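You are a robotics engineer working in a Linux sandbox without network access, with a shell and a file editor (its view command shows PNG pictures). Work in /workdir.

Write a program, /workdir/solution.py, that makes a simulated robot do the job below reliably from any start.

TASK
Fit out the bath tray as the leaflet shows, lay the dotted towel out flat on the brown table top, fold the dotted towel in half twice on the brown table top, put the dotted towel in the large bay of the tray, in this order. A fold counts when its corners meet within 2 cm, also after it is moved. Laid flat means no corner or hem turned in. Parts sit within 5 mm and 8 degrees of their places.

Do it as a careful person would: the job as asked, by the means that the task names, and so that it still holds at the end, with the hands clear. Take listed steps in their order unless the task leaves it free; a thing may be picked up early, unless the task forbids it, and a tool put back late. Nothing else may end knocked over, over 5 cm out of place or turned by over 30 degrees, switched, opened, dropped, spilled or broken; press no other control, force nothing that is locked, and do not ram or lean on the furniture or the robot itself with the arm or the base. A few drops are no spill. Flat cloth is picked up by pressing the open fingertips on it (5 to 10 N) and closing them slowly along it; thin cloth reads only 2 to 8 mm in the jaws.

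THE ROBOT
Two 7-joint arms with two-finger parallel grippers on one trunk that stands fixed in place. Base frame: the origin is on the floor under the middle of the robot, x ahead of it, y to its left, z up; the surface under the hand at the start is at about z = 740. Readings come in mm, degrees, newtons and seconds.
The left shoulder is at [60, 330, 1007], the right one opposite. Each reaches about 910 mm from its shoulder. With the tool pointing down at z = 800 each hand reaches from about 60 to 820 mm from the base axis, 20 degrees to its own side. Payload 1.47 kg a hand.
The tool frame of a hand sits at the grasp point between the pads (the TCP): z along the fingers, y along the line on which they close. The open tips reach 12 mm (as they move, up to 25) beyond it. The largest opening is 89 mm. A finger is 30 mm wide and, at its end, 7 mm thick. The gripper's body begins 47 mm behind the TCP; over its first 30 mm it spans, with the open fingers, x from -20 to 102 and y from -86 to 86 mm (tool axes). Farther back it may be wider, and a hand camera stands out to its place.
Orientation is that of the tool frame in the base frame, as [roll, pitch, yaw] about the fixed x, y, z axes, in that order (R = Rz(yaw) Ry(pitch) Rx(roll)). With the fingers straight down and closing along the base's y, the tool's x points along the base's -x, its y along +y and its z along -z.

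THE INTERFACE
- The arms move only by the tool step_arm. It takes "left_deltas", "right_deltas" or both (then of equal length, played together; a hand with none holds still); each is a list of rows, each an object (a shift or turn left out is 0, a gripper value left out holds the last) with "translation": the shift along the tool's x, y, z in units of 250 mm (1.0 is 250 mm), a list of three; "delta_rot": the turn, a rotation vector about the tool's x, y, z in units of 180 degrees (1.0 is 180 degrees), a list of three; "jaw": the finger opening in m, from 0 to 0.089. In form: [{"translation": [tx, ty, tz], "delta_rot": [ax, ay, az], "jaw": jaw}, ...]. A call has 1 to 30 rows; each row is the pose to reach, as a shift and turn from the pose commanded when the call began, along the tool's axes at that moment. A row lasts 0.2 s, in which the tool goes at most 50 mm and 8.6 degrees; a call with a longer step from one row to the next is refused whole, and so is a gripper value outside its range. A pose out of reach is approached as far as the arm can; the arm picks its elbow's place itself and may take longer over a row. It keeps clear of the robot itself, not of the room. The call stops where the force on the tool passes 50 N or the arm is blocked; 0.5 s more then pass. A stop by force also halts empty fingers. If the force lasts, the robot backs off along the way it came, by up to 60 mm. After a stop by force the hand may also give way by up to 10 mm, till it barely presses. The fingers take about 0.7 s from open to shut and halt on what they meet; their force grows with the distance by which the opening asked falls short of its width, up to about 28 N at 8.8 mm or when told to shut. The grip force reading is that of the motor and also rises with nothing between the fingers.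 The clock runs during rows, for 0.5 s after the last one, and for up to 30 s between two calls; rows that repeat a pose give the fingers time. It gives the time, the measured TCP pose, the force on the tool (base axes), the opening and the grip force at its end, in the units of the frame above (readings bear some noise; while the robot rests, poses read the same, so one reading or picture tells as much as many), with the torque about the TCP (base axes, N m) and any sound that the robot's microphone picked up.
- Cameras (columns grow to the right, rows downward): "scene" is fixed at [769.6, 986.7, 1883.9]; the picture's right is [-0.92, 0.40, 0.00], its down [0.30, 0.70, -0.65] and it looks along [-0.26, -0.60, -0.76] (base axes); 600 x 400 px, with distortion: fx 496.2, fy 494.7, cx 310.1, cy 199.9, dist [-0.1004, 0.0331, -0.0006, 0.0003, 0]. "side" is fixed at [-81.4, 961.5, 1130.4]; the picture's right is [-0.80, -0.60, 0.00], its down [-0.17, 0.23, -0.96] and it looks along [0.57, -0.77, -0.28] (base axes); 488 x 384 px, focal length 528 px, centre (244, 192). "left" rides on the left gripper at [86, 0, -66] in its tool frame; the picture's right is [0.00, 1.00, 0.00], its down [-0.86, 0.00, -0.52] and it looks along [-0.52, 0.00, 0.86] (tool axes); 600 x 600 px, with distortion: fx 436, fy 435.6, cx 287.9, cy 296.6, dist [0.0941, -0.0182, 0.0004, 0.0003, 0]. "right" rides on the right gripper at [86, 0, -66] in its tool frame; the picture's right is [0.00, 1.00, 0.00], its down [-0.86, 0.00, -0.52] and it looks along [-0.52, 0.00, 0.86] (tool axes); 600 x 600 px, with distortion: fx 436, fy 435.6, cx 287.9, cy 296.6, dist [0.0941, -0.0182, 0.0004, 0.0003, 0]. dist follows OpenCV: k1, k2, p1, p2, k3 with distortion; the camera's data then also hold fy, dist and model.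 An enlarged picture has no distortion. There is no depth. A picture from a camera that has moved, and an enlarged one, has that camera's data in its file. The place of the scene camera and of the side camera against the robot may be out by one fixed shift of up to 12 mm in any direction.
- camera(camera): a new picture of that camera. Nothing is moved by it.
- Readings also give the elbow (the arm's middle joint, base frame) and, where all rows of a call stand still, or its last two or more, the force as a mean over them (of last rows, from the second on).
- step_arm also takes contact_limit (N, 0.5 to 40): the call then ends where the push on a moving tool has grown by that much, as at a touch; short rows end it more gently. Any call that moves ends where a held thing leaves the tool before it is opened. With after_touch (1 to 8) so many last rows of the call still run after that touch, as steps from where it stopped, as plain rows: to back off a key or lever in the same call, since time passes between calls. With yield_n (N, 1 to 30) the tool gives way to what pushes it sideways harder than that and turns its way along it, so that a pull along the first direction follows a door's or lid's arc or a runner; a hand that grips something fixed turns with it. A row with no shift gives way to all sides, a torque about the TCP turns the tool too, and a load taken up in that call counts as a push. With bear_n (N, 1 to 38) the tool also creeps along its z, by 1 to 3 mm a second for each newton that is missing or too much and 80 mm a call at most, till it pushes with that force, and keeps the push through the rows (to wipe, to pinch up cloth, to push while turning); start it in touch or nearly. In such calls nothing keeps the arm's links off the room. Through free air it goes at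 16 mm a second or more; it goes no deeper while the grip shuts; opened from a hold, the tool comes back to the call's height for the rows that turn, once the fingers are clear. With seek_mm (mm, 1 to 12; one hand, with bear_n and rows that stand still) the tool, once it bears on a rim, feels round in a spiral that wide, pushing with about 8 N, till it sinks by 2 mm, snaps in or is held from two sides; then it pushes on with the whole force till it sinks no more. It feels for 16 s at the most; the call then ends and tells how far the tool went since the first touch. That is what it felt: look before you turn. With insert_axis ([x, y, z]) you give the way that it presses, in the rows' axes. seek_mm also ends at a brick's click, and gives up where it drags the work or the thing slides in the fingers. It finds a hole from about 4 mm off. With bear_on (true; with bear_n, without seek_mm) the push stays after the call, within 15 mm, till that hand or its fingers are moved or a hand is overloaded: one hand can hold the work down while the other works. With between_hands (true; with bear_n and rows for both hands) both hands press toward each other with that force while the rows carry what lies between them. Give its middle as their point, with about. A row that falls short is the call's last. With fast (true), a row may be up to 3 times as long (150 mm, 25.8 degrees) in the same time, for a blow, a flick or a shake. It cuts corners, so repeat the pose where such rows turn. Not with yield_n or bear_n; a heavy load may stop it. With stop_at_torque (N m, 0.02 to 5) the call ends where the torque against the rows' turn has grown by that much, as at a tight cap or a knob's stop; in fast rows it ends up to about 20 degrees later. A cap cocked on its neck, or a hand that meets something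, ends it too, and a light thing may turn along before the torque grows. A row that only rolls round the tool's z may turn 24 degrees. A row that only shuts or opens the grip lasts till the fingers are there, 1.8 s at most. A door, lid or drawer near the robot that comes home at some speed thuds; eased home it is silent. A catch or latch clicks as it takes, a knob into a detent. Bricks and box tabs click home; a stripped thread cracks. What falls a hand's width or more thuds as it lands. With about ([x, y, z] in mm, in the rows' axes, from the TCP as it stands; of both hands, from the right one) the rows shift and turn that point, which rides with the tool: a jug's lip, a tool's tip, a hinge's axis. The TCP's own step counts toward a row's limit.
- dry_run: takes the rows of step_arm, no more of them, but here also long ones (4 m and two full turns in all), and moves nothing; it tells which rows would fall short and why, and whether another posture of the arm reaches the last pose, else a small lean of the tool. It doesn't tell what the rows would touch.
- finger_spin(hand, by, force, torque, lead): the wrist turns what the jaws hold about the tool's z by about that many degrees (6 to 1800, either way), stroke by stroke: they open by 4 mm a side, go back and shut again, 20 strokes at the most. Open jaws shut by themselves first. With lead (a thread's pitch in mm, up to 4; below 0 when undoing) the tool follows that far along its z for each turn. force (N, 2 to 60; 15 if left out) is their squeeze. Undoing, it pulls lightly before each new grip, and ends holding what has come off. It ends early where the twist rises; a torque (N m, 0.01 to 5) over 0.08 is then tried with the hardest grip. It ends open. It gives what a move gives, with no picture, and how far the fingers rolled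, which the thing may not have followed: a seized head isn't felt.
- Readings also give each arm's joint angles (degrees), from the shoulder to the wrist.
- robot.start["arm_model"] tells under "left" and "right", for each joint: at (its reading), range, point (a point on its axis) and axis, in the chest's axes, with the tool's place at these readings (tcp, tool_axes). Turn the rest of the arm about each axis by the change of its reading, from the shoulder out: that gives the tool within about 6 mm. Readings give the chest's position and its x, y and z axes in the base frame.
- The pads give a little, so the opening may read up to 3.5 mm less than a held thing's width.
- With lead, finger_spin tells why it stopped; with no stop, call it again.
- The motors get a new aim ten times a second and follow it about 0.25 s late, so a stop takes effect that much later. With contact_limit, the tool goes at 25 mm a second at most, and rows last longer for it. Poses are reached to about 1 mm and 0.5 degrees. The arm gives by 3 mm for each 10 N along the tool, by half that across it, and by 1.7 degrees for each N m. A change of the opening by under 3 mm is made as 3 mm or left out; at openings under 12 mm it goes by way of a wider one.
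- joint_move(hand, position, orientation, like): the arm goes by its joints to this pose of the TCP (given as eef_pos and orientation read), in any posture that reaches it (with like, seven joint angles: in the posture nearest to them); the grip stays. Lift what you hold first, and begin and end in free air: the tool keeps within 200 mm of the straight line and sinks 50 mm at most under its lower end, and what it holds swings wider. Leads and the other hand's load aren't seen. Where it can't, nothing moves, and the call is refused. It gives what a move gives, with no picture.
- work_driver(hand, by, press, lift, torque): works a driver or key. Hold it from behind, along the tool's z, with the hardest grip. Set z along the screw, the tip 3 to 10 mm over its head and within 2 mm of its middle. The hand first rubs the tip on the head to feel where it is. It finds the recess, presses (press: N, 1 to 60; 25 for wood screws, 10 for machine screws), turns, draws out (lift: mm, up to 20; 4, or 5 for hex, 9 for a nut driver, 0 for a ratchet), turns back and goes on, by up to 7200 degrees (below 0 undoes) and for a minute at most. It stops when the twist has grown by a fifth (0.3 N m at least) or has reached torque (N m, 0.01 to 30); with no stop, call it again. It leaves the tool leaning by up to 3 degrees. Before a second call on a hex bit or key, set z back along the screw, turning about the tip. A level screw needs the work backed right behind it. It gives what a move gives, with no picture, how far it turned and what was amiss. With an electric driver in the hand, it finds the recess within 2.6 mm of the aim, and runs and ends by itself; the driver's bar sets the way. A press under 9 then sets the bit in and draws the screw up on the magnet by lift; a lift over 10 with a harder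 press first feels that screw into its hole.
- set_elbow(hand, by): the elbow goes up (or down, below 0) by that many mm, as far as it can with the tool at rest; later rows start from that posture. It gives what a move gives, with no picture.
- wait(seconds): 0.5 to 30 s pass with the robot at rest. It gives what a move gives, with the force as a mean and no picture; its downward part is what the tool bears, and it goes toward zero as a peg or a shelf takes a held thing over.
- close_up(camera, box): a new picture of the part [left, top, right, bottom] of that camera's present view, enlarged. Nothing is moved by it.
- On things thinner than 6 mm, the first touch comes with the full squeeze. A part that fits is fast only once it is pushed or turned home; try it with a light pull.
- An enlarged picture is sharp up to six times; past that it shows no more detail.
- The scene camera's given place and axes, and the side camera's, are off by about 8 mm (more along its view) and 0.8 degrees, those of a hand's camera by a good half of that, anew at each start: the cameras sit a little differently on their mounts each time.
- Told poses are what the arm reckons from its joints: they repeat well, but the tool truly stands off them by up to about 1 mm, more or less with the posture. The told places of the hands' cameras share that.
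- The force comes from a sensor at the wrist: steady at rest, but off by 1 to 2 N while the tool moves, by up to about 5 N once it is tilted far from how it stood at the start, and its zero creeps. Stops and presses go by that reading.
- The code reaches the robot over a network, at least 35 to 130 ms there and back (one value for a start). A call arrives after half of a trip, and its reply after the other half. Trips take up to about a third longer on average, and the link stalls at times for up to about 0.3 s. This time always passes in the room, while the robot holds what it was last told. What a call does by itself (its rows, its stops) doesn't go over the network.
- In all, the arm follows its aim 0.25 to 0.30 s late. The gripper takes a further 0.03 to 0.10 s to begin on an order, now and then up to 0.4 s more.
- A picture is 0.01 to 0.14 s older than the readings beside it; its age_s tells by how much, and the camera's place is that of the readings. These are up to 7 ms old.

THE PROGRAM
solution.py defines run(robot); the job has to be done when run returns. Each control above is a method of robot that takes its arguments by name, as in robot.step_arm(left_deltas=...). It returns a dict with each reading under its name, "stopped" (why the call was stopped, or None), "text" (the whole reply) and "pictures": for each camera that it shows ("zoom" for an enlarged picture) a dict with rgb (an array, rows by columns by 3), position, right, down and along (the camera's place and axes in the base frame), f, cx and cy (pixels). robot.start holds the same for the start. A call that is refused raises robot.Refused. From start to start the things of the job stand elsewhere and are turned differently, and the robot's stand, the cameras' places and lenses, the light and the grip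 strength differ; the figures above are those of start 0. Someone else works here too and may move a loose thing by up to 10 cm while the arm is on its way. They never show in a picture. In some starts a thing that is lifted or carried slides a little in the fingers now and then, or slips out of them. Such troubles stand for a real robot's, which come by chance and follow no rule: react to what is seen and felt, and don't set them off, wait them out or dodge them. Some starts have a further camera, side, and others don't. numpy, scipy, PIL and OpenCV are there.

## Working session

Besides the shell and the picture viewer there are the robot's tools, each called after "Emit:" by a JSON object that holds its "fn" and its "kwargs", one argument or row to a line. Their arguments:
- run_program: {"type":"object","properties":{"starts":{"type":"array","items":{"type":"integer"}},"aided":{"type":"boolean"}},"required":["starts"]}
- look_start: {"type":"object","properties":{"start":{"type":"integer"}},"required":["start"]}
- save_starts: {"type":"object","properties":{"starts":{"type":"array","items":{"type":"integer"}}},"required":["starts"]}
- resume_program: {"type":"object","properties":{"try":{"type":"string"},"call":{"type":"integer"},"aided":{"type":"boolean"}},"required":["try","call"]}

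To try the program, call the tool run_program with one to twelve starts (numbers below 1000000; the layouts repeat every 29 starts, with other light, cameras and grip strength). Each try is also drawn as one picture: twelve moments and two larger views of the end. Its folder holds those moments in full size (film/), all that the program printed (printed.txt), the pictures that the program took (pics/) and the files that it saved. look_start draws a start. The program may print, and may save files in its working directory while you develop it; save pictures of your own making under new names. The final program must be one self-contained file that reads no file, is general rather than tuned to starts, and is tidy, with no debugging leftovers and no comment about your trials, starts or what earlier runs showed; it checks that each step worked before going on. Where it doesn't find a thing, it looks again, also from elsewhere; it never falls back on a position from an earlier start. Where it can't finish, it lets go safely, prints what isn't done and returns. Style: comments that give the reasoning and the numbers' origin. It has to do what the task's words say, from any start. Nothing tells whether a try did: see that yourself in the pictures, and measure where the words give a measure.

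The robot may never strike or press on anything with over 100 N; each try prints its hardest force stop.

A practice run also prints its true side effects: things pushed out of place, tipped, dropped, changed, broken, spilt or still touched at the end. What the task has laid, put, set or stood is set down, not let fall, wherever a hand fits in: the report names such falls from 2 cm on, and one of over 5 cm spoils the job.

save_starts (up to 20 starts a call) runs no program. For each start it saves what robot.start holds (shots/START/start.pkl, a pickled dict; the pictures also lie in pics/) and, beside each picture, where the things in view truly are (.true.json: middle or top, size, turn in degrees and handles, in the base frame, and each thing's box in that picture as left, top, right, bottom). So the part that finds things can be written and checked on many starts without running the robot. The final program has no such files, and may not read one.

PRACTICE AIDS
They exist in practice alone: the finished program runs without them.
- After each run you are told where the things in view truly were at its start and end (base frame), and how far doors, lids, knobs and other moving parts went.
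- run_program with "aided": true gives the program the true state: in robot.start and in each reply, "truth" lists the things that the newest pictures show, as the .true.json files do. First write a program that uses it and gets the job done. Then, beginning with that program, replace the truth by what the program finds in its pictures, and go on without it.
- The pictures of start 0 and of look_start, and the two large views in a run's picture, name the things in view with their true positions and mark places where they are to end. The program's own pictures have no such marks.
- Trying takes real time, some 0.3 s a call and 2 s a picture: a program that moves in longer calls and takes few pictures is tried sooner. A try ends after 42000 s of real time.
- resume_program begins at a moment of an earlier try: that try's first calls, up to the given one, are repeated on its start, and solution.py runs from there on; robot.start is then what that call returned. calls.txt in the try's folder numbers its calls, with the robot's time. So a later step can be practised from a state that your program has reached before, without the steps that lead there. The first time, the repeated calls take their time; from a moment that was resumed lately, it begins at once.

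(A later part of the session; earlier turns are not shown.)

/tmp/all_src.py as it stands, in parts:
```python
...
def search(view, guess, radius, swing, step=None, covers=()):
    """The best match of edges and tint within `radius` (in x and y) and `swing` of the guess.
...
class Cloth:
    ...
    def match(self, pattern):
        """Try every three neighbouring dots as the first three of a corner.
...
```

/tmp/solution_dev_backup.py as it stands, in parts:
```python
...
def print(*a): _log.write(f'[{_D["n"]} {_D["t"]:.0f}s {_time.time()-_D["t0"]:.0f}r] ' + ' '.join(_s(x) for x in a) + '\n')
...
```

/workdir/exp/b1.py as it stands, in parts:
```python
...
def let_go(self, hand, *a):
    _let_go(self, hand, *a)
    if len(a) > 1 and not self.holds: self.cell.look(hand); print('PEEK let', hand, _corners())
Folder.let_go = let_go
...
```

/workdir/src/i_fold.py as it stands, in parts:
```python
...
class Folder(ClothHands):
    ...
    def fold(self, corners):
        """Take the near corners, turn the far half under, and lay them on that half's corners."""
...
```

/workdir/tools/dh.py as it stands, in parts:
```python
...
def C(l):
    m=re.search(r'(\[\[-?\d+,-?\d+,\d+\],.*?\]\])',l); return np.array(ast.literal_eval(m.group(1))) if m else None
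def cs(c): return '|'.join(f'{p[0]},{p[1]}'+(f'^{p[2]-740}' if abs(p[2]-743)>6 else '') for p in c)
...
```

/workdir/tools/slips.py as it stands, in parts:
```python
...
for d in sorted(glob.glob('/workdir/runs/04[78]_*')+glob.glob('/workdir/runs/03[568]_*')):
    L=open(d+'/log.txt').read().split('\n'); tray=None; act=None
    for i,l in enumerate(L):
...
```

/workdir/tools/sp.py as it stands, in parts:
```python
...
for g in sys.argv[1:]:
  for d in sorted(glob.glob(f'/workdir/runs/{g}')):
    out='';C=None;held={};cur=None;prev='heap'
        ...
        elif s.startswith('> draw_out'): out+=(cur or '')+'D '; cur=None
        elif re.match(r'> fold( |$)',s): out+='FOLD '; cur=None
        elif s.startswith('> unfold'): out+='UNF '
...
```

```bash
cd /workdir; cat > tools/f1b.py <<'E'
#!/usr/bin/env python3
"""f1b.py glob..: fold 1 per run: lower corner seen vs true, top corner at laid / let go, strip"""
import sys,re,ast,glob,numpy as np
def C(l):
    m=re.search(r'(\[\[-?\d+,-?\d+,\d+\],.*?\]\])',l); return np.array(ast.literal_eval(m.group(1))) if m else None
f=lambda v:'('+','.join(f'{x:3.0f}' for x in v)+')'
for g in sys.argv[1:]:
  for d in sorted(glob.glob(f'/workdir/runs/{g}')):
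    st=None
    for l in open(d+'/log.txt'):
        s=l.split('] ',1)[-1].strip()
        if s.startswith('TOP'): 
            c=C(s)
            if st=='let' and c is not None:
                print(d[-12:].replace('_start',':'),' | '.join(out[h]+' strip'+f(c[N[h]]-c[F[h]])+' low'+f((c[F[h]]-low[h])[:2]) for h in (0,1))); st=None
            if c is not None: flat=c
        elif re.match(r'> fold( |$)',s):
            st='fold'; o=np.argsort(flat[:,0]); N=sorted(o[:2],key=lambda k:flat[k,1]); F=sorted(o[2:],key=lambda k:flat[k,1]); out=['R','L']; h=0; low=[0,0]
            for k in (0,1): out[k]+=f' c{F[k]} z{flat[F[k],2]-741:2d}'
        elif st=='fold' and s.startswith('stray'):
            m=np.array(ast.literal_eval(re.search(r'mate (\S+)',s).group(1))); c=C(s); low[h]=c[F[h]]
            out[h]+=' st'+f(ast.literal_eval(s.split()[1]))+' true-seen'+f([*(c[F[h]][:2]-m),c[F[h]][2]-741]); h+=1
        elif st=='fold' and s.startswith('PEEK let'): st='let'
        elif s.startswith('Trying'): st=None
E
python3 tools/f1b.py '048*' '055*'; diff old/src_047/i_fold.py old/src_053/i_fold.py | head -5; ls runs/048_start296
```

```text
048:296 R c3 z10 st(  7,  7) true-seen(  3,  8,  5) strip( -5, -1,  3) low( -1, -1) | L c0 z 9 st( 24, 14) true-seen(  0, -2,  0) strip( -1,  5,  7) low( -1,  0)
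048:297 R c3 z15 st( 18,  5) true-seen(  6, 10,  9) strip( -4, -4,  9) low( -1,  0) | L c0 z 0 st( 30, 12) true-seen(  1, -4,  1) strip( -2,  2,  8) low(  0,  1)
048:298 R c0 z 5 st(  7, 14) true-seen( -3,  5,  0) strip( -8, -2,  2) low(  5, -1) | L c3 z 0 st( 19, 16) true-seen(  1, -2,  0) strip(  0,  3,  2) low( -5,  0)
048:300 R c0 z 0 st( -9, 18) true-seen( -0,  2,  0) strip(  9,  5,  2) low(  0,  0) | L c3 z 5 st( 10,  4) true-seen(  7, 17,  1) strip(-10,-12,  5) low(  0,  1)
048:302 R c3 z10 st( 18,  6) true-seen(  2,  7,  5) strip( -8,  3,  3) low(  0, -1) | L c0 z 4 st( 27, 13) true-seen(  4,  0,  0) strip(  0,  1,  1) low(  0,  0)
048:304 R c1 z10 st( 21, -2) true-seen(  1,  3,  6) strip( -3, -2,  2) low( -1,  0) | L c2 z 1 st( 21,  4) true-seen( -1, -7,  0) strip(  3,  3,  5) low(  0,  0)
048:305 R c1 z 0 st( 21, 10) true-seen( -1,  3,  0) strip(  1, -5,  0) low(  0,  0) | L c2 z 4 st( 26, 12) true-seen(  3, -1,  0) strip(  9,-11, 14) low( -3,  1)
048:307 R c1 z 3 st( 20,  6) true-seen(  3,  5,  4) strip( -5,  2,  1) low( -1, -1) | L c2 z 0 st( 26,  8) true-seen(  0, -4,  0) strip( 10, -5, 13) low(  0,  0)
048:307 R c0 z 0 st( 10,  1) true-seen(  2, -1,  3) strip(  1, 15,  6) low(  0,  0) | L c3 z 6 st(  5,  1) true-seen(  3,  0,  0) strip(  6,  3,  8) low( -1,  0)
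048:310 R c1 z 0 st( -6, 25) true-seen(-11,  6,  4) strip( 18,-11, -3) low(-10, 13) | L c2 z 3 st(  7, 13) true-seen(  1, -3,  0) strip(  9, -7,  2) low( -8,  4)
048:310 R c0 z 1 st(  9, 27) true-seen( -1,  6,  0) strip(  1,  2, 13) low( -2,  1) | L c3 z10 st( 26,  1) true-seen(  6,  3,  0) strip( -6,  0,  6) low( -2,  0)
048:311 R c1 z13 st( 31,  5) true-seen(  3,  3,  0) strip(  7,  4, 23) low(  0,  0) | L c2 z 6 st( 28,  7) true-seen(  1, -4,  0) strip( 15,-10, 17) low( -2,  0)
048:316 R c3 z 0 st( 20, -1) true-seen( -3,  2,  0) strip(  1,  2,  5) low( -1,  0) | L c0 z 0 st( 21,  4) true-seen(  3, -1,  0) strip( -1,  3,  6) low(  0, -1)
048:316 R c3 z18 st( 23,  6) true-seen(  2,  5,  0) strip( -4,  2,  3) low( -2,  0) | L c0 z 2 st( 26, 12) true-seen(  2, -3,  0) strip( -1,  1,  6) low( -2,  3)
048:320 R c3 z 6 st( 15,  3) true-seen(  5,  9,  8) strip( -3, -5,  4) low( -2,  0) | L c0 z 3 st( 23,  7) true-seen(  3, -1,  0) strip( -5,  2,  1) low(  0,  0)
055:322 R c3 z22 st( 18,  9) true-seen(  1,  4,  0) strip(-18, 10,  0) low(  0, -1) | L c0 z 0 st( 28, 13) true-seen(  3, -2,  0) strip( -1,  7,  7) low(  0,  0)
055:323 R c1 z 6 st( 15,  4) true-seen(  7,  8,  9) strip( -7,  1,  6) low( -8,  1) | L c2 z 2 st( 26, 12) true-seen(  2, -3,  0) strip( 10, -6, 15) low( -2,  1)
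055:324 R c3 z 6 st( 13,  7) true-seen(  6,  9,  8) strip(  0,  0,  2) low(-28,  1) | L c0 z 6 st( 28, 12) true-seen(  1, -3,  0) strip( -1,  6,  3) low(  0,  3)
055:325 R c3 z 6 st( 16,  7) true-seen(  5,  3,  4) strip(-21, 12, -5) low(  0,  1) | L c0 z 0 st( 25, 13) true-seen( -1, -2,  0) strip(  6, 10,  6) low(  0,  1)
055:326 R c3 z 8 st( 22,  4) true-seen(  6,  9,  8) strip(-15,  7, -1) low(-11, -1) | L c0 z 2 st( 27, 10) true-seen(  4, -4,  3) strip( -3,  8,  2) low( -1,  1)
055:327 R c0 z 0 st( 15, 15) true-seen( -2,  3,  0) strip(-10,  8,  1) low(  2,  1) | L c3 z 2 st( 33, 20) true-seen(  0, -0,  0) strip(  0,  3,  2) low( -5,  2)
055:329 R c1 z11 st( 18,  6) true-seen(  2,  4,  0) strip(-15,  8,  9) low(  3, -2) | L c2 z 0 st( 22,  9) true-seen( -0, -3,  0) strip( 10, -6, 15) low( -1,  1)
055:330 R c1 z14 st( 27,  5) true-seen(  2,  6,  0) strip(-17,  3,  0) low(  4, -1) | L c2 z 0 st( 28, 10) true-seen(  1, -3,  0) strip(  0,  6,  7) low( -2,  1)
055:330 R c2 z 2 st( 13, 10) true-seen( -1,  7,  6) strip(  1,  8, -1) low(  1,  0) | L c1 z 0 st( 29,  2) true-seen(  6,  4, 17) strip( -5, -5,  3) low( -2,  3)
055:334 R c1 z 0 st( 19,-17) true-seen(  1,  1,  0) strip(  2,  5,  2) low( -1, -1) | L c2 z 0 st(  3,-13) true-seen( -2, -8,  0) strip( 16,  1, 11) low(  1,  0)
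055:335 R c2 z20 st( 22,  0) true-seen( -0,  0,  0) strip( -4,  9,  6) low(  0,  0) | L c1 z 2 st( 22,  6) true-seen(  1, -1,  1) strip(  3,  4,  5) low( -1,  0)
055:335 R c3 z 7 st( 14,  6) true-seen(  2,  4,  6) strip( -4,  1,  6) low( -1,  3) | L c0 z 0 st( 24, 12) true-seen(  1, -6,  1) strip(  0,  7,  2) low( -3,  3)
27,28c27,28
< NEAR_GRIPS = Tip(20 * LEFTWARD, AHEAD), Tip(np.zeros(2), INWARDS[1])
< SIDE_GRIP = Tip(6 * AHEAD, LEFTWARD)
---
> NEAR_GRIPS = Tip(20 * LEFTWARD, AHEAD), Tip(-10 * LEFTWARD, INWARDS[1])
calls.txt
film
film.png
log.txt
pics
printed.txt
solution.py
state.pkl
views
```

```bash
cd /workdir; diff <(sed -n '/^# Handling cloth/,/^def run/p' runs/048_start296/solution.py) <(sed -n '/^# Handling cloth/,/^def run/p' runs/055_start322/solution.py) | head -60 | cut -c1-130; for r in 048_start302 055_start322 055_start326 055_start324; do echo == $r; awk '/> fold \[/{on=1} /> fold_again/{if(on)exit} on{print}' runs/$r/log.txt | grep -v "look\|stopped" | sed -E 's/ g[0-9]+ q\[[^]]*\]//g; s/^\[[^]]*\] +//' | cut -c1-230 | tail -22 | grep -v "step_ [lr][0-9]* [^ ]* F[^ ]* w0.0"; done
```

```text
296,298c296,298
<             # Staggered layers need a deeper bite. But from 30 on a hem may droop straight down;
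<             # only a crease is stiffer. A finger that comes from the side needs 25 of room.
<             overhang = 28 if grip.is_sideways else min(overhang, 15 + 9 * layers)
---
>             # Staggered layers need a deeper bite, but from 30 on a hem may droop straight down.
>             # A finger that comes from the side needs 25 of room.
>             overhang = 28 if grip.is_sideways else min(overhang, 21 + 3 * layers)
348,351c348,350
<         way = self.first_clear(({hand: [tip_pose(hand, point, pose[3], (lean, 0))
<                                         for point in points[:count]]}
<                                 for count in (9, 6) for lean in (0, 10, 20, 30)),
<                                30)[hand]
---
>         ways = ([tip_pose(hand, point, pose[3], (lean, 0)) for point in points[:count]]
>                 for count in (9, 6) for lean in (0, 10, 20, 30))
>         way = next((way for way in ways if self.is_clear(hand, way, 30)), [pose] * 5)
472a472
> FIRST_LEAD, SECOND_LEAD = np.array([(0, 4, 0), (-7, 2, 0)])
549a550
>         self.by_hems = False    # whether the folded towel is taken by its hems, not by its crease
778,779c779,780
<     def is_askew(self, cloth, corner, excess, limit):
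<         """Tells if the layers' corners seem more than `limit` apart, while there are tries left.
---
>     def gap(self, cloth, corner, excess):
>         """About how far apart the layers' corners are; over the table's edge there is no telling.
784c785
<         return gap > limit and corner.place[0] > self.cell.table_edge and self.may_refold()
---
>         return gap * (corner.place[0] > self.cell.table_edge)
826c827
<         strays = {hand: self.stray(hand, mate) for hand, mate in mates.items()}
---
>         strays = {hand: self.stray(hand, mate) + FIRST_LEAD for hand, mate in mates.items()}
829c830
<         self.retry = self.fold_again
---
>         self.retry, self.touch_ups = self.fold_again, []
838,840c839,847
<         if misfit(frame, SHORT / 2, LONG) > 30 or any(
<                 self.is_askew(cloth, corner, side - SHORT / 2, 17)
<                 for corner, side in zip(frame[:2], sides(frame))):
---
>         if misfit(frame, SHORT / 2, LONG) > 30:
>             return self.unfold
>         gaps = [self.gap(cloth, frame[k], sides(frame)[k] - SHORT / 2) for k in (0, 1)]
>         curled = [k for k in (0, 1) if gaps[k] > 13 and self.touch_ups.count(k) < 1 + (gaps[k] > 19)]
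>         if curled:
>             self.touch_ups += curled
>             self.iron(next(by_hands(frame, curled)), top)
>             return self.fold_again
>         if max(gaps) > 19 and self.may_refold():
868c875,876
<         stray = self.stray('right', mate)
---
>         self.by_hems = False
>         stray = self.stray('right', mate) + SECOND_LEAD
900c908
<     def swivel(self, middle, goal, angle, top):
== 048_start302
. step_ r30 [384.6,-55.5,850.4,-90.1,44.9,0.2] F[-0.3,0.1,-0.2] w88.9
side [369.8,-74.2] [0.0,2.2] [[690,335,746],[380,329,730],[366,-74,740],[689,-73,751]]
. step_ l6 [380.8,310.3,849.9,225.0,31.8,-31.8] F[-0.2,-0.4,-0.4] w88.9
side [369.8,326.2] [0.0,-4.6] [[690,335,746],[380,329,730],[366,-74,740],[689,-73,751]]
. step_ l15 [396.4,289.2,785.2,225.0,31.7,-31.7] F[-0.2,-0.4,-0.4] w88.9 r15 [410.8,-55.0,784.9,-90.0,45.3,-0.1] F[-0.3,-0.3,-0.1] w88.9
. step_ l16 [368.6,317.4,762.7,225.3,32.0,-31.6] F[-0.2,-0.7,0.0] w2.0 r16 [371.1,-53.6,764.1,-90.2,45.3,-0.2] F[0.4,-0.9,5.2] w2.0
> take
PEEK held [[690,334,745],[385,329,760],[370,-68,765],[685,-75,751]] {right:[388,-54,742],left:[381,305,741]}
. step_ l30 [636.0,341.4,919.3,292.8,11.8,-27.9] F[0.0,-0.2,-0.3] w2.0 r30 [635.4,-35.9,902.2,-89.6,-0.4,-0.2] F[-0.6,0.0,-0.2] w2.0
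. step_ l9 [525.2,342.9,877.4,255.5,-8.5,-32.3] F[0.4,-0.5,-0.4] w2.0 r9 [526.3,-36.6,865.3,-90.2,0.2,-0.0] F[-0.5,0.0,-0.1] w2.0
stray [17.6,5.6] mate [431.4,-51.2] [[444,365,741],[529,357,864],[526,-51,866],[433,-44,746]]
stray [26.6,13.4] mate [440.4,364.6] [[444,365,741],[529,357,864],[526,-51,866],[433,-44,746]]
. step_ l11 [441.4,355.4,772.8,225.0,31.8,-31.9] F[-0.2,-2.2,-0.3] w2.0 r11 [437.4,-30.7,772.2,-89.9,44.7,0.2] F[-0.4,1.8,-0.2] w2.0
PEEK laid [[444,365,741],[457,368,771],[436,-45,773],[433,-44,746]] {right:[454,-31,750],left:[454,343,751]}
> withdraw {right:[-1.0,-0.0],left:[-0.7,0.7]}
. step_ l12 [431.0,367.6,788.2,225.0,31.8,-31.9] F[-0.3,-0.4,-0.4] w44.1 r12 [422.1,-31.1,788.1,-90.0,44.6,0.1] F[-0.6,-0.1,-0.4] w44.1
. step_ l5 [420.7,375.5,888.8,224.9,31.7,-31.9] F[-0.2,-0.5,-0.3] w44.1 r5 [406.7,-30.7,886.7,-90.1,44.7,0.2] F[-0.3,0.0,-0.4] w44.1
PEEK let [[444,365,741],[444,366,742],[425,-42,750],[433,-45,747]] {}
== 055_start322
. step_ r6 [336.9,15.6,849.9,-90.1,44.9,-0.2] F[0.2,-0.7,0.4] w88.8
side [320.7,-2.7] [0.0,1.7] [[640,407,741],[324,401,743],[317,-3,736],[634,12,763]]
. step_ l6 [330.4,385.9,850.3,224.9,31.8,-32.0] F[-0.4,-0.1,0.0] w88.4
side [320.7,403.9] [0.0,-2.6] [[640,407,741],[324,401,743],[317,-3,736],[634,12,763]]
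. step_ l15 [348.5,366.9,785.3,225.0,31.8,-31.9] F[-0.2,-0.4,0.2] w88.4 r15 [360.8,17.1,784.5,-89.8,45.2,0.4] F[-0.2,-0.5,-0.1] w88.8
. step_ l16 [319.3,395.2,762.1,225.2,31.9,-31.7] F[-0.1,-0.3,0.1] w2.0 r16 [321.5,18.8,764.5,-90.4,45.1,-0.1] F[1.0,-1.2,4.0] w2.0
> take
PEEK held [[639,406,741],[325,400,762],[320,4,765],[629,9,763]] {right:[339,19,742],left:[331,383,740]}
. step_ l30 [585.7,412.7,920.0,292.9,11.9,-27.7] F[-0.4,-0.5,0.0] w2.0 r30 [585.8,34.1,902.2,-90.1,-0.1,-0.4] F[0.1,0.3,0.4] w2.0
. step_ l9 [477.9,412.7,876.9,255.6,-8.6,-32.3] F[-0.2,-0.2,-0.1] w2.0 r9 [477.8,33.4,865.4,-89.6,-0.3,-0.0] F[0.2,-0.1,0.2] w2.0
stray [17.6,9.2] mate [382.3,23.1] [[396,433,741],[480,419,873],[478,19,866],[383,27,741]]
stray [28.4,13.4] mate [393.1,435.3] [[396,433,741],[480,419,873],[478,19,866],[383,27,741]]
. step_ l11 [394.4,431.4,773.6,225.0,31.8,-31.8] F[-0.5,-0.1,0.3] w2.0 r11 [388.8,48.1,773.1,-90.2,44.9,-0.2] F[0.1,-0.3,0.0] w2.0
PEEK laid [[396,433,741],[400,437,774],[387,33,774],[383,27,741]] {right:[406,48,751],left:[407,419,751]}
> withdraw {right:[-1.0,-0.0],left:[-0.7,0.7]}
. step_ l12 [382.4,441.7,787.8,225.0,31.8,-31.8] F[-0.3,-0.2,-0.2] w43.6 r12 [373.6,47.7,788.1,-90.3,45.0,-0.2] F[0.2,-0.5,0.3] w43.9
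. step_ l6 [372.6,452.7,889.2,224.9,31.7,-31.8] F[-0.6,-0.2,0.0] w43.6 r6 [357.6,47.6,887.3,-90.3,44.9,-0.2] F[0.1,-0.8,0.2] w43.9
PEEK let [[396,433,741],[395,440,748],[365,36,741],[383,26,741]] {}
== 055_start326
. step_ r30 [386.4,-67.8,849.8,-90.4,45.1,-0.2] F[-2.0,-2.4,1.6] w88.7
side [371.8,-83.3] [0.0,3.9] [[693,320,743],[377,321,731],[368,-84,732],[685,-82,749]]
. step_ l6 [382.5,298.1,849.7,224.9,31.7,-31.5] F[0.7,-1.6,1.1] w88.7
side [371.8,319.2] [0.0,0.2] [[693,320,743],[377,321,731],[368,-84,732],[685,-82,749]]
. step_ l15 [399.1,283.0,785.4,225.1,31.7,-31.7] F[0.4,-1.4,0.8] w88.7 r15 [412.7,-62.5,785.2,-89.6,44.7,0.1] F[-1.6,-2.3,2.0] w88.7
. step_ l16 [370.6,310.3,761.7,224.5,32.0,-32.1] F[0.8,-1.5,1.3] w2.0 r16 [372.6,-62.8,762.9,-90.0,45.4,0.5] F[-1.3,-2.8,6.1] w2.0
> take
PEEK held [[693,320,743],[378,315,762],[370,-77,766],[681,-84,748]] {right:[390,-63,741],left:[383,298,740]}
. step_ l30 [638.1,324.6,919.1,293.0,11.5,-27.9] F[0.7,-0.8,0.2] w2.0 r30 [637.4,-55.4,903.2,-90.1,-0.2,-0.3] F[0.3,-0.2,-0.4] w2.0
. step_ l9 [528.3,325.6,877.5,255.5,-8.3,-32.5] F[1.0,0.4,0.1] w2.0 r9 [527.9,-54.2,865.4,-90.1,-0.1,0.2] F[0.0,-0.3,-0.4] w2.0
stray [21.8,3.8] mate [437.6,-70.6] [[447,340,744],[531,334,872],[528,-69,869],[444,-62,749]]
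stray [27.2,10.1] mate [443.0,343.7] [[447,340,744],[531,334,872],[528,-69,869],[444,-62,749]]
. step_ l11 [444.0,339.7,772.8,225.1,32.0,-31.5] F[0.5,-2.2,1.3] w2.0 r11 [444.6,-46.5,772.2,-89.8,45.0,-0.4] F[-2.3,-1.8,1.5] w2.0
PEEK laid [[445,341,744],[451,346,774],[442,-61,775],[449,-61,750]] {right:[462,-47,750],left:[456,328,751]}
> withdraw {right:[-1.0,-0.0],left:[-0.7,0.7]}
. step_ l12 [432.4,350.9,788.1,225.1,31.9,-31.5] F[0.4,-1.6,0.7] w44.1 r12 [428.6,-46.5,787.5,-90.1,45.1,-0.0] F[-1.7,-1.9,1.8] w44.4
. step_ l5 [422.2,360.8,887.7,225.1,31.9,-31.5] F[0.9,-1.5,0.9] w44.1 r5 [414.4,-46.3,887.3,-89.8,45.0,-0.2] F[-1.8,-2.1,1.6] w44.4
PEEK let [[446,341,741],[443,349,743],[418,-56,746],[433,-63,747]] {}
== 055_start324
. step_ r30 [336.0,18.0,850.4,-90.2,45.0,-0.1] F[-1.0,-0.5,-0.1] w88.8
side [320.5,-2.0] [0.0,0.3] [[637,402,747],[319,407,728],[317,-1,737],[637,3,747]]
. step_ l6 [331.1,385.1,850.0,224.9,31.9,-31.7] F[1.2,0.2,0.0] w88.4
side [320.5,407.0] [0.0,2.0] [[637,402,747],[319,407,728],[317,-1,737],[637,3,747]]
. step_ l15 [347.6,369.8,785.3,225.1,31.7,-32.1] F[0.5,0.1,-0.3] w88.4 r15 [360.5,18.7,784.6,-89.8,44.9,0.2] F[-0.9,-0.5,-0.1] w88.8
. step_ l16 [319.4,397.7,762.0,224.8,31.8,-31.7] F[0.8,0.2,0.0] w2.0 r16 [321.3,18.0,763.5,-90.0,45.4,-0.0] F[0.0,-0.9,2.7] w2.0
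> take
PEEK held [[636,402,747],[318,400,764],[321,5,765],[633,0,747]] {right:[339,18,741],left:[332,386,740]}
. step_ l30 [584.9,404.6,920.0,292.9,11.9,-28.1] F[0.8,-0.1,0.0] w2.0 r30 [585.8,23.9,901.9,-89.9,-0.2,-0.2] F[-0.2,0.0,0.0] w2.0
. step_ l9 [478.1,403.0,877.8,255.7,-8.4,-32.0] F[0.9,-0.1,0.1] w2.0 r9 [477.8,24.7,865.9,-90.3,-0.1,-0.1] F[-0.3,-0.1,-0.4] w2.0
stray [12.8,6.8] mate [377.3,11.1] [[393,421,741],[479,406,879],[478,12,867],[383,20,749]]
stray [27.8,11.6] mate [392.3,423.9] [[393,421,741],[479,406,879],[478,12,867],[383,20,749]]
. step_ l11 [392.9,420.5,772.3,225.3,31.9,-31.6] F[0.6,-0.2,-0.1] w2.0 r11 [384.1,34.6,772.8,-90.1,44.8,0.2] F[-0.4,-0.9,0.0] w2.0
PEEK laid [[390,424,741],[392,423,775],[383,22,774],[383,21,749]] {right:[401,35,751],left:[405,408,750]}
> withdraw {right:[-1.0,-0.0],left:[-0.7,0.7]}
. step_ l12 [382.0,431.1,787.3,224.8,31.8,-31.9] F[0.6,-0.1,-0.2] w43.9 r12 [367.7,34.8,787.5,-90.0,44.9,0.2] F[-0.7,-0.8,-0.2] w43.9
. step_ l5 [371.3,441.5,887.1,224.7,31.8,-32.0] F[0.5,-0.2,-0.3] w43.9 r5 [353.7,34.5,887.2,-90.1,44.8,0.2] F[-0.6,-0.5,-0.2] w43.9
PEEK let [[393,424,741],[392,430,744],[355,21,750],[355,21,748]] {}
```

```bash
cd /workdir; cat tools/mv.py; for r in 048_start302 048_start297 055_start322 055_start325 055_start330 055_start329 055_start324; do echo $r $(awk '/> fold \[/{on=1} /> fold_again/{if(on)exit} on{print}' runs/$r/log.txt | grep -B1 "PEEK l" | grep -o "view[0-9]*"); done
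```

```text
#!/usr/bin/env python3
"""mv.py cols w run:view ...  raw views from several runs, with true corners marked"""
exec(open('/workdir/tools/vload.py').read())
ims=[]
for a in sys.argv[3:]:
    r,n=a.split(':'); r=r if '_' in r else os.environ.get('RUN','047')+'_start'+r
    v=view_of(r,int(n)); im=v.rgb.astype(np.uint8).copy()
    t=v.raw.get('dotted towel')
    if t and not os.environ.get('NOMARK'):
        for k,p in enumerate(v.project(np.array(t['own_corners'],float))):
            if abs(p).max()<2000: cv2.circle(im,tuple(int(x) for x in p),7,[(255,0,0),(0,200,0),(255,0,255),(255,160,0)][k],2)
    cv2.putText(im,a,(5,22),0,.8,(0,255,0),2); ims.append(im)
tile(ims,int(sys.argv[1]),'/tmp/v/a.png',int(sys.argv[2]))
048_start302 view58 view59
048_start297 view75 view76
055_start322 view65 view66
055_start325 view68 view69
055_start330 view66 view67
055_start329 view61 view62
055_start324 view58 view59
```

```bash
cd /workdir; mkdir -p /tmp/v; python3 tools/mv.py 4 450 048_start302:58 048_start302:59 055_start322:65 055_start322:66 055_start325:68 055_start325:69 055_start324:58 055_start324:59 055_start330:66 055_start330:67 055_start329:61 055_start329:62
```

```text
(no output)
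```

View /tmp/v/a.png

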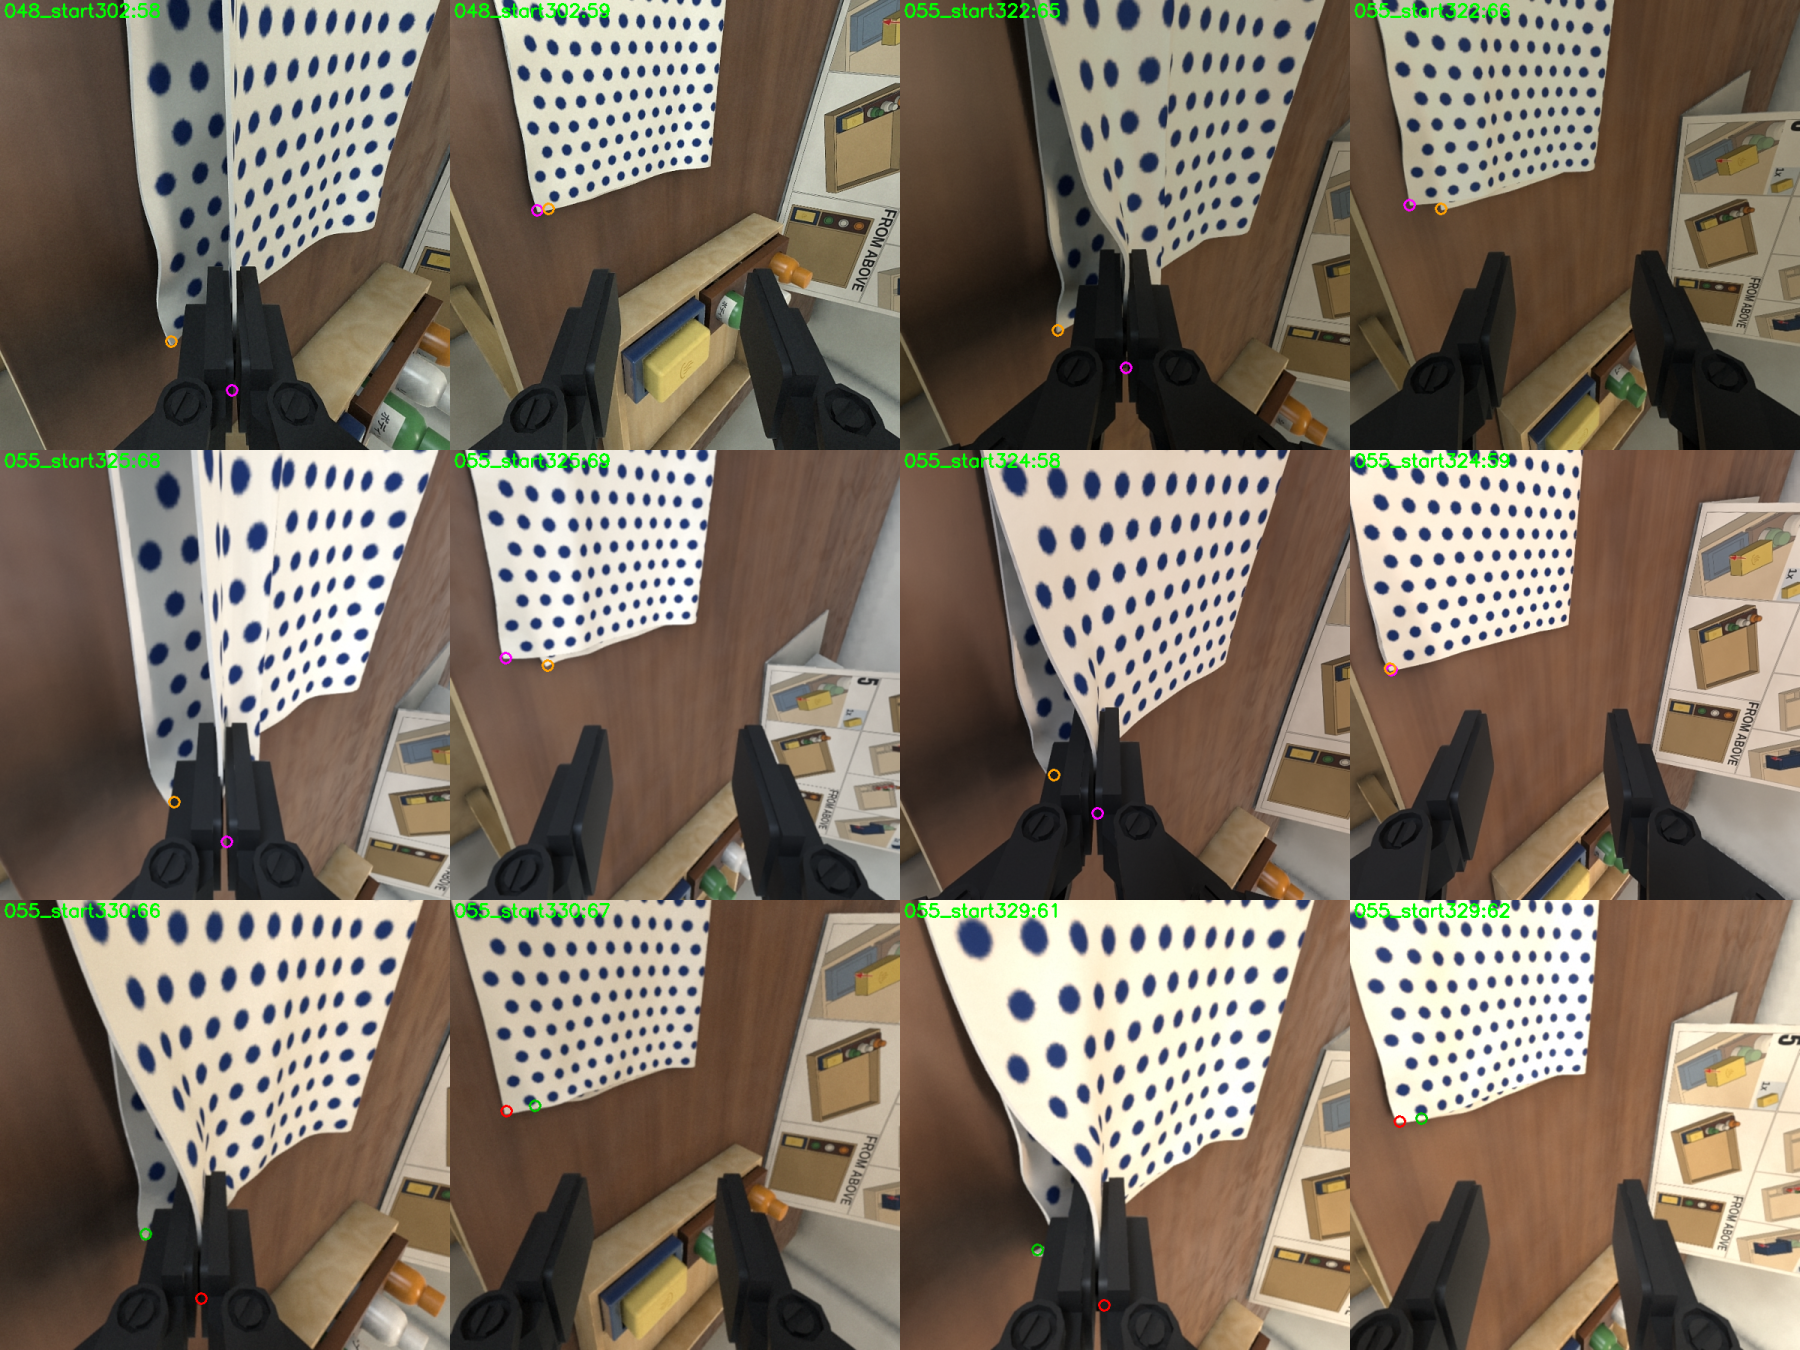

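```bash
cd /workdir; cat > tools/f1c.py <<'E'
#!/usr/bin/env python3
import sys,re,ast,glob,numpy as np
def C(l):
    m=re.search(r'(\[\[-?\d+,-?\d+,\d+\],.*?\]\])',l); return np.array(ast.literal_eval(m.group(1))) if m else None
def J(s): return [np.array(ast.literal_eval(re.search(h+r':(\[.*?\])',s).group(1))) for h in ('right','left')]
f=lambda v:'('+','.join(f'{x:3.0f}' for x in v)+')'
for g in sys.argv[1:]:
  for d in sorted(glob.glob(f'/workdir/runs/{g}')):
    st=None
    for l in open(d+'/log.txt'):
        s=l.split('] ',1)[-1].strip()
        if s.startswith('TOP'): 
            c=C(s)
            if c is not None: flat=c
        elif re.match(r'> fold( |$)',s):
            st='fold'; o=np.argsort(flat[:,0]); N=sorted(o[:2],key=lambda k:flat[k,1]); F=sorted(o[2:],key=lambda k:flat[k,1]); out=''; sd=[]
        elif st and s.startswith('side'): sd.append(ast.literal_eval(s.split()[2])[1])
        elif st and s.startswith('PEEK held'): c=C(s); j=J(s); out+=f'side{f(sd)} held span {j[1][1]-j[0][1]} N {c[N[1],1]-c[N[0],1]}'
        elif st and s.startswith('PEEK laid'):
            c=C(s); j=J(s); laid=c; out+=f' laid span {j[1][1]-j[0][1]} N {c[N[1],1]-c[N[0],1]} F {c[F[1],1]-c[F[0],1]} R-j{f(c[N[0]]-j[0])} L-j{f(c[N[1]]-j[1])} R-F{f((c[N[0]]-c[F[0]])[:2])}'
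        elif st and s.startswith('PEEK let'):
            c=C(s); print(d[-12:].replace('_start',':'),out,'moved NR',f((c[N[0]]-laid[N[0]])[:2]),'FR',f((c[F[0]]-laid[F[0]])[:2]),'NL',f((c[N[1]]-laid[N[1]])[:2])); st=None
        elif s.startswith('Trying'): st=None
E
python3 tools/f1c.py '047*' '048*' '055*'
```

```text
047:270 side(  1, -4) held span 367 N 376 laid span 366 N 376 F 381 R-j(-16,-12, 21) L-j(-14, -2, 14) R-F(  1,  0) moved NR (  0,  1) FR ( -1, -1) NL (  0, 12)
047:271 side( -1, -1) held span 373 N 378 laid span 368 N 371 F 406 R-j( -2,-11,  6) L-j(-15, -8, 10) R-F( 21,  5) moved NR (  0,  1) FR (  0, -2) NL ( -1, 11)
047:272 side(  3,  2) held span 373 N 378 laid span 379 N 384 F 411 R-j(  5,  5,  0) L-j(-12, 10, 21) R-F( 28, 20) moved NR ( -4,  0) FR (  0,  0) NL ( -5,  7)
047:277 side(  3,  0) held span 372 N 387 laid span 376 N 391 F 407 R-j( -2,-13,  6) L-j(-10,  2, 14) R-F( 22,  5) moved NR ( -5, -1) FR (  0, -1) NL ( -3,  8)
047:283 side(  1, -4) held span 365 N 389 laid span 372 N 395 F 398 R-j(-18,-11, 24) L-j(-10, 12, 21) R-F( -1, -1) moved NR ( -4, -5) FR ( -2, -1) NL ( -4,  7)
047:283 side(  4,  6) held span 376 N 383 laid span 375 N 382 F 406 R-j(  5,  1,  1) L-j(-10,  8, 20) R-F( 35, 18) moved NR (  2,  0) FR (  0,  0) NL (  0,  5)
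047:287 side(  8, -0) held span 366 N 389 laid span 376 N 401 F 411 R-j(-20,-11, 25) L-j(-10, 14, 20) R-F(  5,  8) moved NR ( -6, -3) FR (  0,  0) NL ( -7,  3)
047:287 side( -0, -0) held span 374 N 390 laid span 374 N 390 F 404 R-j(-16, -8, 21) L-j(-19,  8, 24) R-F(  6,  6) moved NR ( -9, -8) FR (  0,  0) NL ( -2,  8)
047:287 side(  1, -0) held span 376 N 381 laid span 372 N 377 F 403 R-j(-19,  1, 24) L-j(-15,  6, 20) R-F(  2, 17) moved NR ( -3, -6) FR ( -1, -1) NL (  0, 10)
047:288 side(  2, -4) held span 371 N 384 laid span 376 N 389 F 401 R-j(-19,-11, 24) L-j(-18,  2, 20) R-F( -1,  1) moved NR ( -5, -5) FR ( -3, -1) NL ( -2, 11)
047:288 side( -1, -5) held span 373 N 384 laid span 372 N 384 F 392 R-j(-18,-13, 23) L-j( -7, -1, 11) R-F( -2, -3) moved NR ( -3, -4) FR ( -5, -4) NL ( -2,  8)
047:288 side(  1, -1) held span 369 N 375 laid span 374 N 373 F 399 R-j( -3,-13,  7) L-j(  1,-14, 10) R-F( 16, -1) moved NR (-14, -6) FR ( -2, -2) NL ( -9, 14)
047:290 side(  2, -0) held span 373 N 388 laid span 379 N 393 F 404 R-j(-21,-12, 26) L-j(-20,  2, 20) R-F(  0,  1) moved NR ( -4, -4) FR (  0,  0) NL ( -3, 10)
047:290 side(  2,  3) held span 378 N 390 laid span 377 N 389 F 404 R-j(-17,-11, 21) L-j(-18,  1, 19) R-F(  6,  3) moved NR ( -6, -4) FR (  0,  0) NL (  0, 10)
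048:296 side(  0, -0) held span 366 N 401 laid span 373 N 409 F 406 R-j(-18,-16, 23) L-j( -7, 20, 24) R-F(  4, -2) moved NR ( -9,  1) FR (  0,  0) NL ( -8,  4)
048:297 side(  2, -3) held span 360 N 394 laid span 374 N 409 F 402 R-j(-19,-17, 24) L-j( -7, 18, 23) R-F( -1, -7) moved NR ( -4,  3) FR ( -1,  0) NL ( -8,  2)
048:298 side(  4,  2) held span 365 N 399 laid span 370 N 405 F 405 R-j(-16,-18, 20) L-j( -9, 17, 24) R-F(  5, -2) moved NR (-13,  0) FR (  0,  0) NL ( -7,  5)
048:300 side( -5,  1) held span 372 N 394 laid span 353 N 372 F 410 R-j(-14, -4, 19) L-j(-10, 15, 23) R-F(  9, 15) moved NR (  0,-10) FR (  0,  0) NL ( -7, 12)
048:302 side(  2, -5) held span 359 N 397 laid span 374 N 413 F 409 R-j(-18,-14, 23) L-j(  3, 25, 20) R-F(  3, -1) moved NR (-11,  3) FR (  0, -1) NL (-13, -2)
048:304 side(  3,  2) held span 372 N 395 laid span 373 N 398 F 404 R-j(-20,-13, 25) L-j( -4, 12, 16) R-F(  1,  4) moved NR ( -5, -6) FR ( -1,  0) NL ( -6,  5)
048:305 side(  1, -1) held span 368 N 390 laid span 369 N 391 F 406 R-j( -5,-16,  5) L-j( -5,  6, 13) R-F( 19,  0) moved NR (-18, -6) FR (  0, -1) NL (  1,  4)
048:307 side(  0, -2) held span 368 N 386 laid span 368 N 386 F 401 R-j(-20,-11, 25) L-j( -1,  7,  9) R-F(  1,  4) moved NR ( -7, -3) FR ( -1, -1) NL ( -2,  6)
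048:307 side(  5,  2) held span 366 N 384 laid span 368 N 386 F 409 R-j(-14, -1, 21) L-j( -1, 17, 18) R-F(  8, 20) moved NR ( -7, -5) FR (  0,  0) NL ( -4,  6)
048:310 side(  9,  5) held span 368 N 400 laid span 356 N 387 F 382 R-j(-16,-19, 21) L-j( -6, 12, 19) R-F( 29,-14) moved NR (-10,  6) FR (  1,  3) NL ( -5,  2)
048:310 side( -0,  2) held span 355 N 382 laid span 340 N 369 F 377 R-j(-18,-14, 24) L-j( -9, 15, 22) R-F(  9,  0) moved NR ( -8,  2) FR (  0,  0) NL ( -6,  9)
048:311 side(  0, -3) held span 364 N 381 laid span 370 N 387 F 403 R-j(-19,-15, 23) L-j(  0,  2,  7) R-F(  1,  2) moved NR (  6,  2) FR (  0,  0) NL (  2,  4)
048:316 side(  4,  5) held span 364 N 393 laid span 372 N 401 F 409 R-j(-19,-14, 23) L-j( -4, 15, 19) R-F(  8,  4) moved NR ( -7, -2) FR (  0,  0) NL ( -7,  7)
048:316 side( -0, -7) held span 365 N 399 laid span 374 N 407 F 411 R-j(-20,-14, 23) L-j( -6, 19, 24) R-F(  2,  2) moved NR ( -8,  0) FR ( -2,  0) NL ( -7,  2)
048:320 side(  3, -2) held span 368 N 400 laid span 373 N 403 F 404 R-j(-18,-14, 23) L-j( -8, 16, 20) R-F(  2, -2) moved NR ( -5, -2) FR (  0,  1) NL ( -6,  5)
055:322 side(  2, -3) held span 364 N 396 laid span 371 N 404 F 406 R-j(-19,-15, 23) L-j( -7, 18, 23) R-F(  4,  6) moved NR (-22,  3) FR (  0, -1) NL ( -5,  3)
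055:323 side( -0, -2) held span 368 N 388 laid span 376 N 395 F 406 R-j(-19,-15, 24) L-j(  0,  4,  8) R-F( -3,  0) moved NR (-12,  1) FR ( -8,  0) NL ( -2,  4)
055:324 side(  0,  2) held span 368 N 395 laid span 373 N 401 F 403 R-j(-18,-13, 23) L-j(-13, 15, 25) R-F(  0,  1) moved NR (-28, -1) FR (-28,  0) NL (  0,  7)
055:325 side(  3, -6) held span 357 N 393 laid span 374 N 410 F 409 R-j(-18,-14, 22) L-j( -3, 22, 23) R-F(  0,  6) moved NR (-21,  6) FR (  0,  0) NL ( -5,  3)
055:326 side(  4,  0) held span 361 N 392 laid span 375 N 407 F 402 R-j(-20,-14, 25) L-j( -5, 18, 23) R-F( -7,  0) moved NR (-24,  5) FR (-16, -2) NL ( -8,  3)
055:327 side( -8, -0) held span 379 N 395 laid span 373 N 391 F 411 R-j(-22, -8, 26) L-j(-19, 10, 25) R-F(  2, 12) moved NR (-12, -4) FR (  0,  0) NL (  1, 11)
055:329 side(  0, -0) held span 371 N 384 laid span 372 N 384 F 404 R-j(-20,-10, 25) L-j( -1,  2,  8) R-F(  0,  8) moved NR (-15, -3) FR (  0, -3) NL ( -3,  6)
055:330 side( -1, -3) held span 370 N 398 laid span 373 N 402 F 405 R-j(-20,-13, 26) L-j( -9, 16, 23) R-F( -3,  4) moved NR (-14, -2) FR (  0, -1) NL ( -4,  5)
055:330 side( -7, -4) held span 363 N 385 laid span 359 N 383 F 399 R-j(-16, -9, 22) L-j( -9, 15, 22) R-F(  8,  8) moved NR ( -7,  0) FR (  0,  0) NL ( -5,  4)
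055:334 side(  3,  1) held span 369 N 388 laid span 372 N 391 F 404 R-j(-20,-14, 26) L-j(  2,  5,  8) R-F(  4, 10) moved NR ( -2, -5) FR (  0,  0) NL (  0,  4)
055:335 side(  6,  4) held span 373 N 398 laid span 373 N 397 F 412 R-j(-20, -9, 25) L-j( -6, 15, 20) R-F(  3, 15) moved NR ( -7, -6) FR (  0,  0) NL ( -4,  4)
055:335 side(  0,  0) held span 370 N 397 laid span 375 N 402 F 405 R-j(-21,-12, 25) L-j(-10, 15, 22) R-F(  0,  5) moved NR ( -6, -3) FR ( -2,  1) NL ( -5,  5)
```

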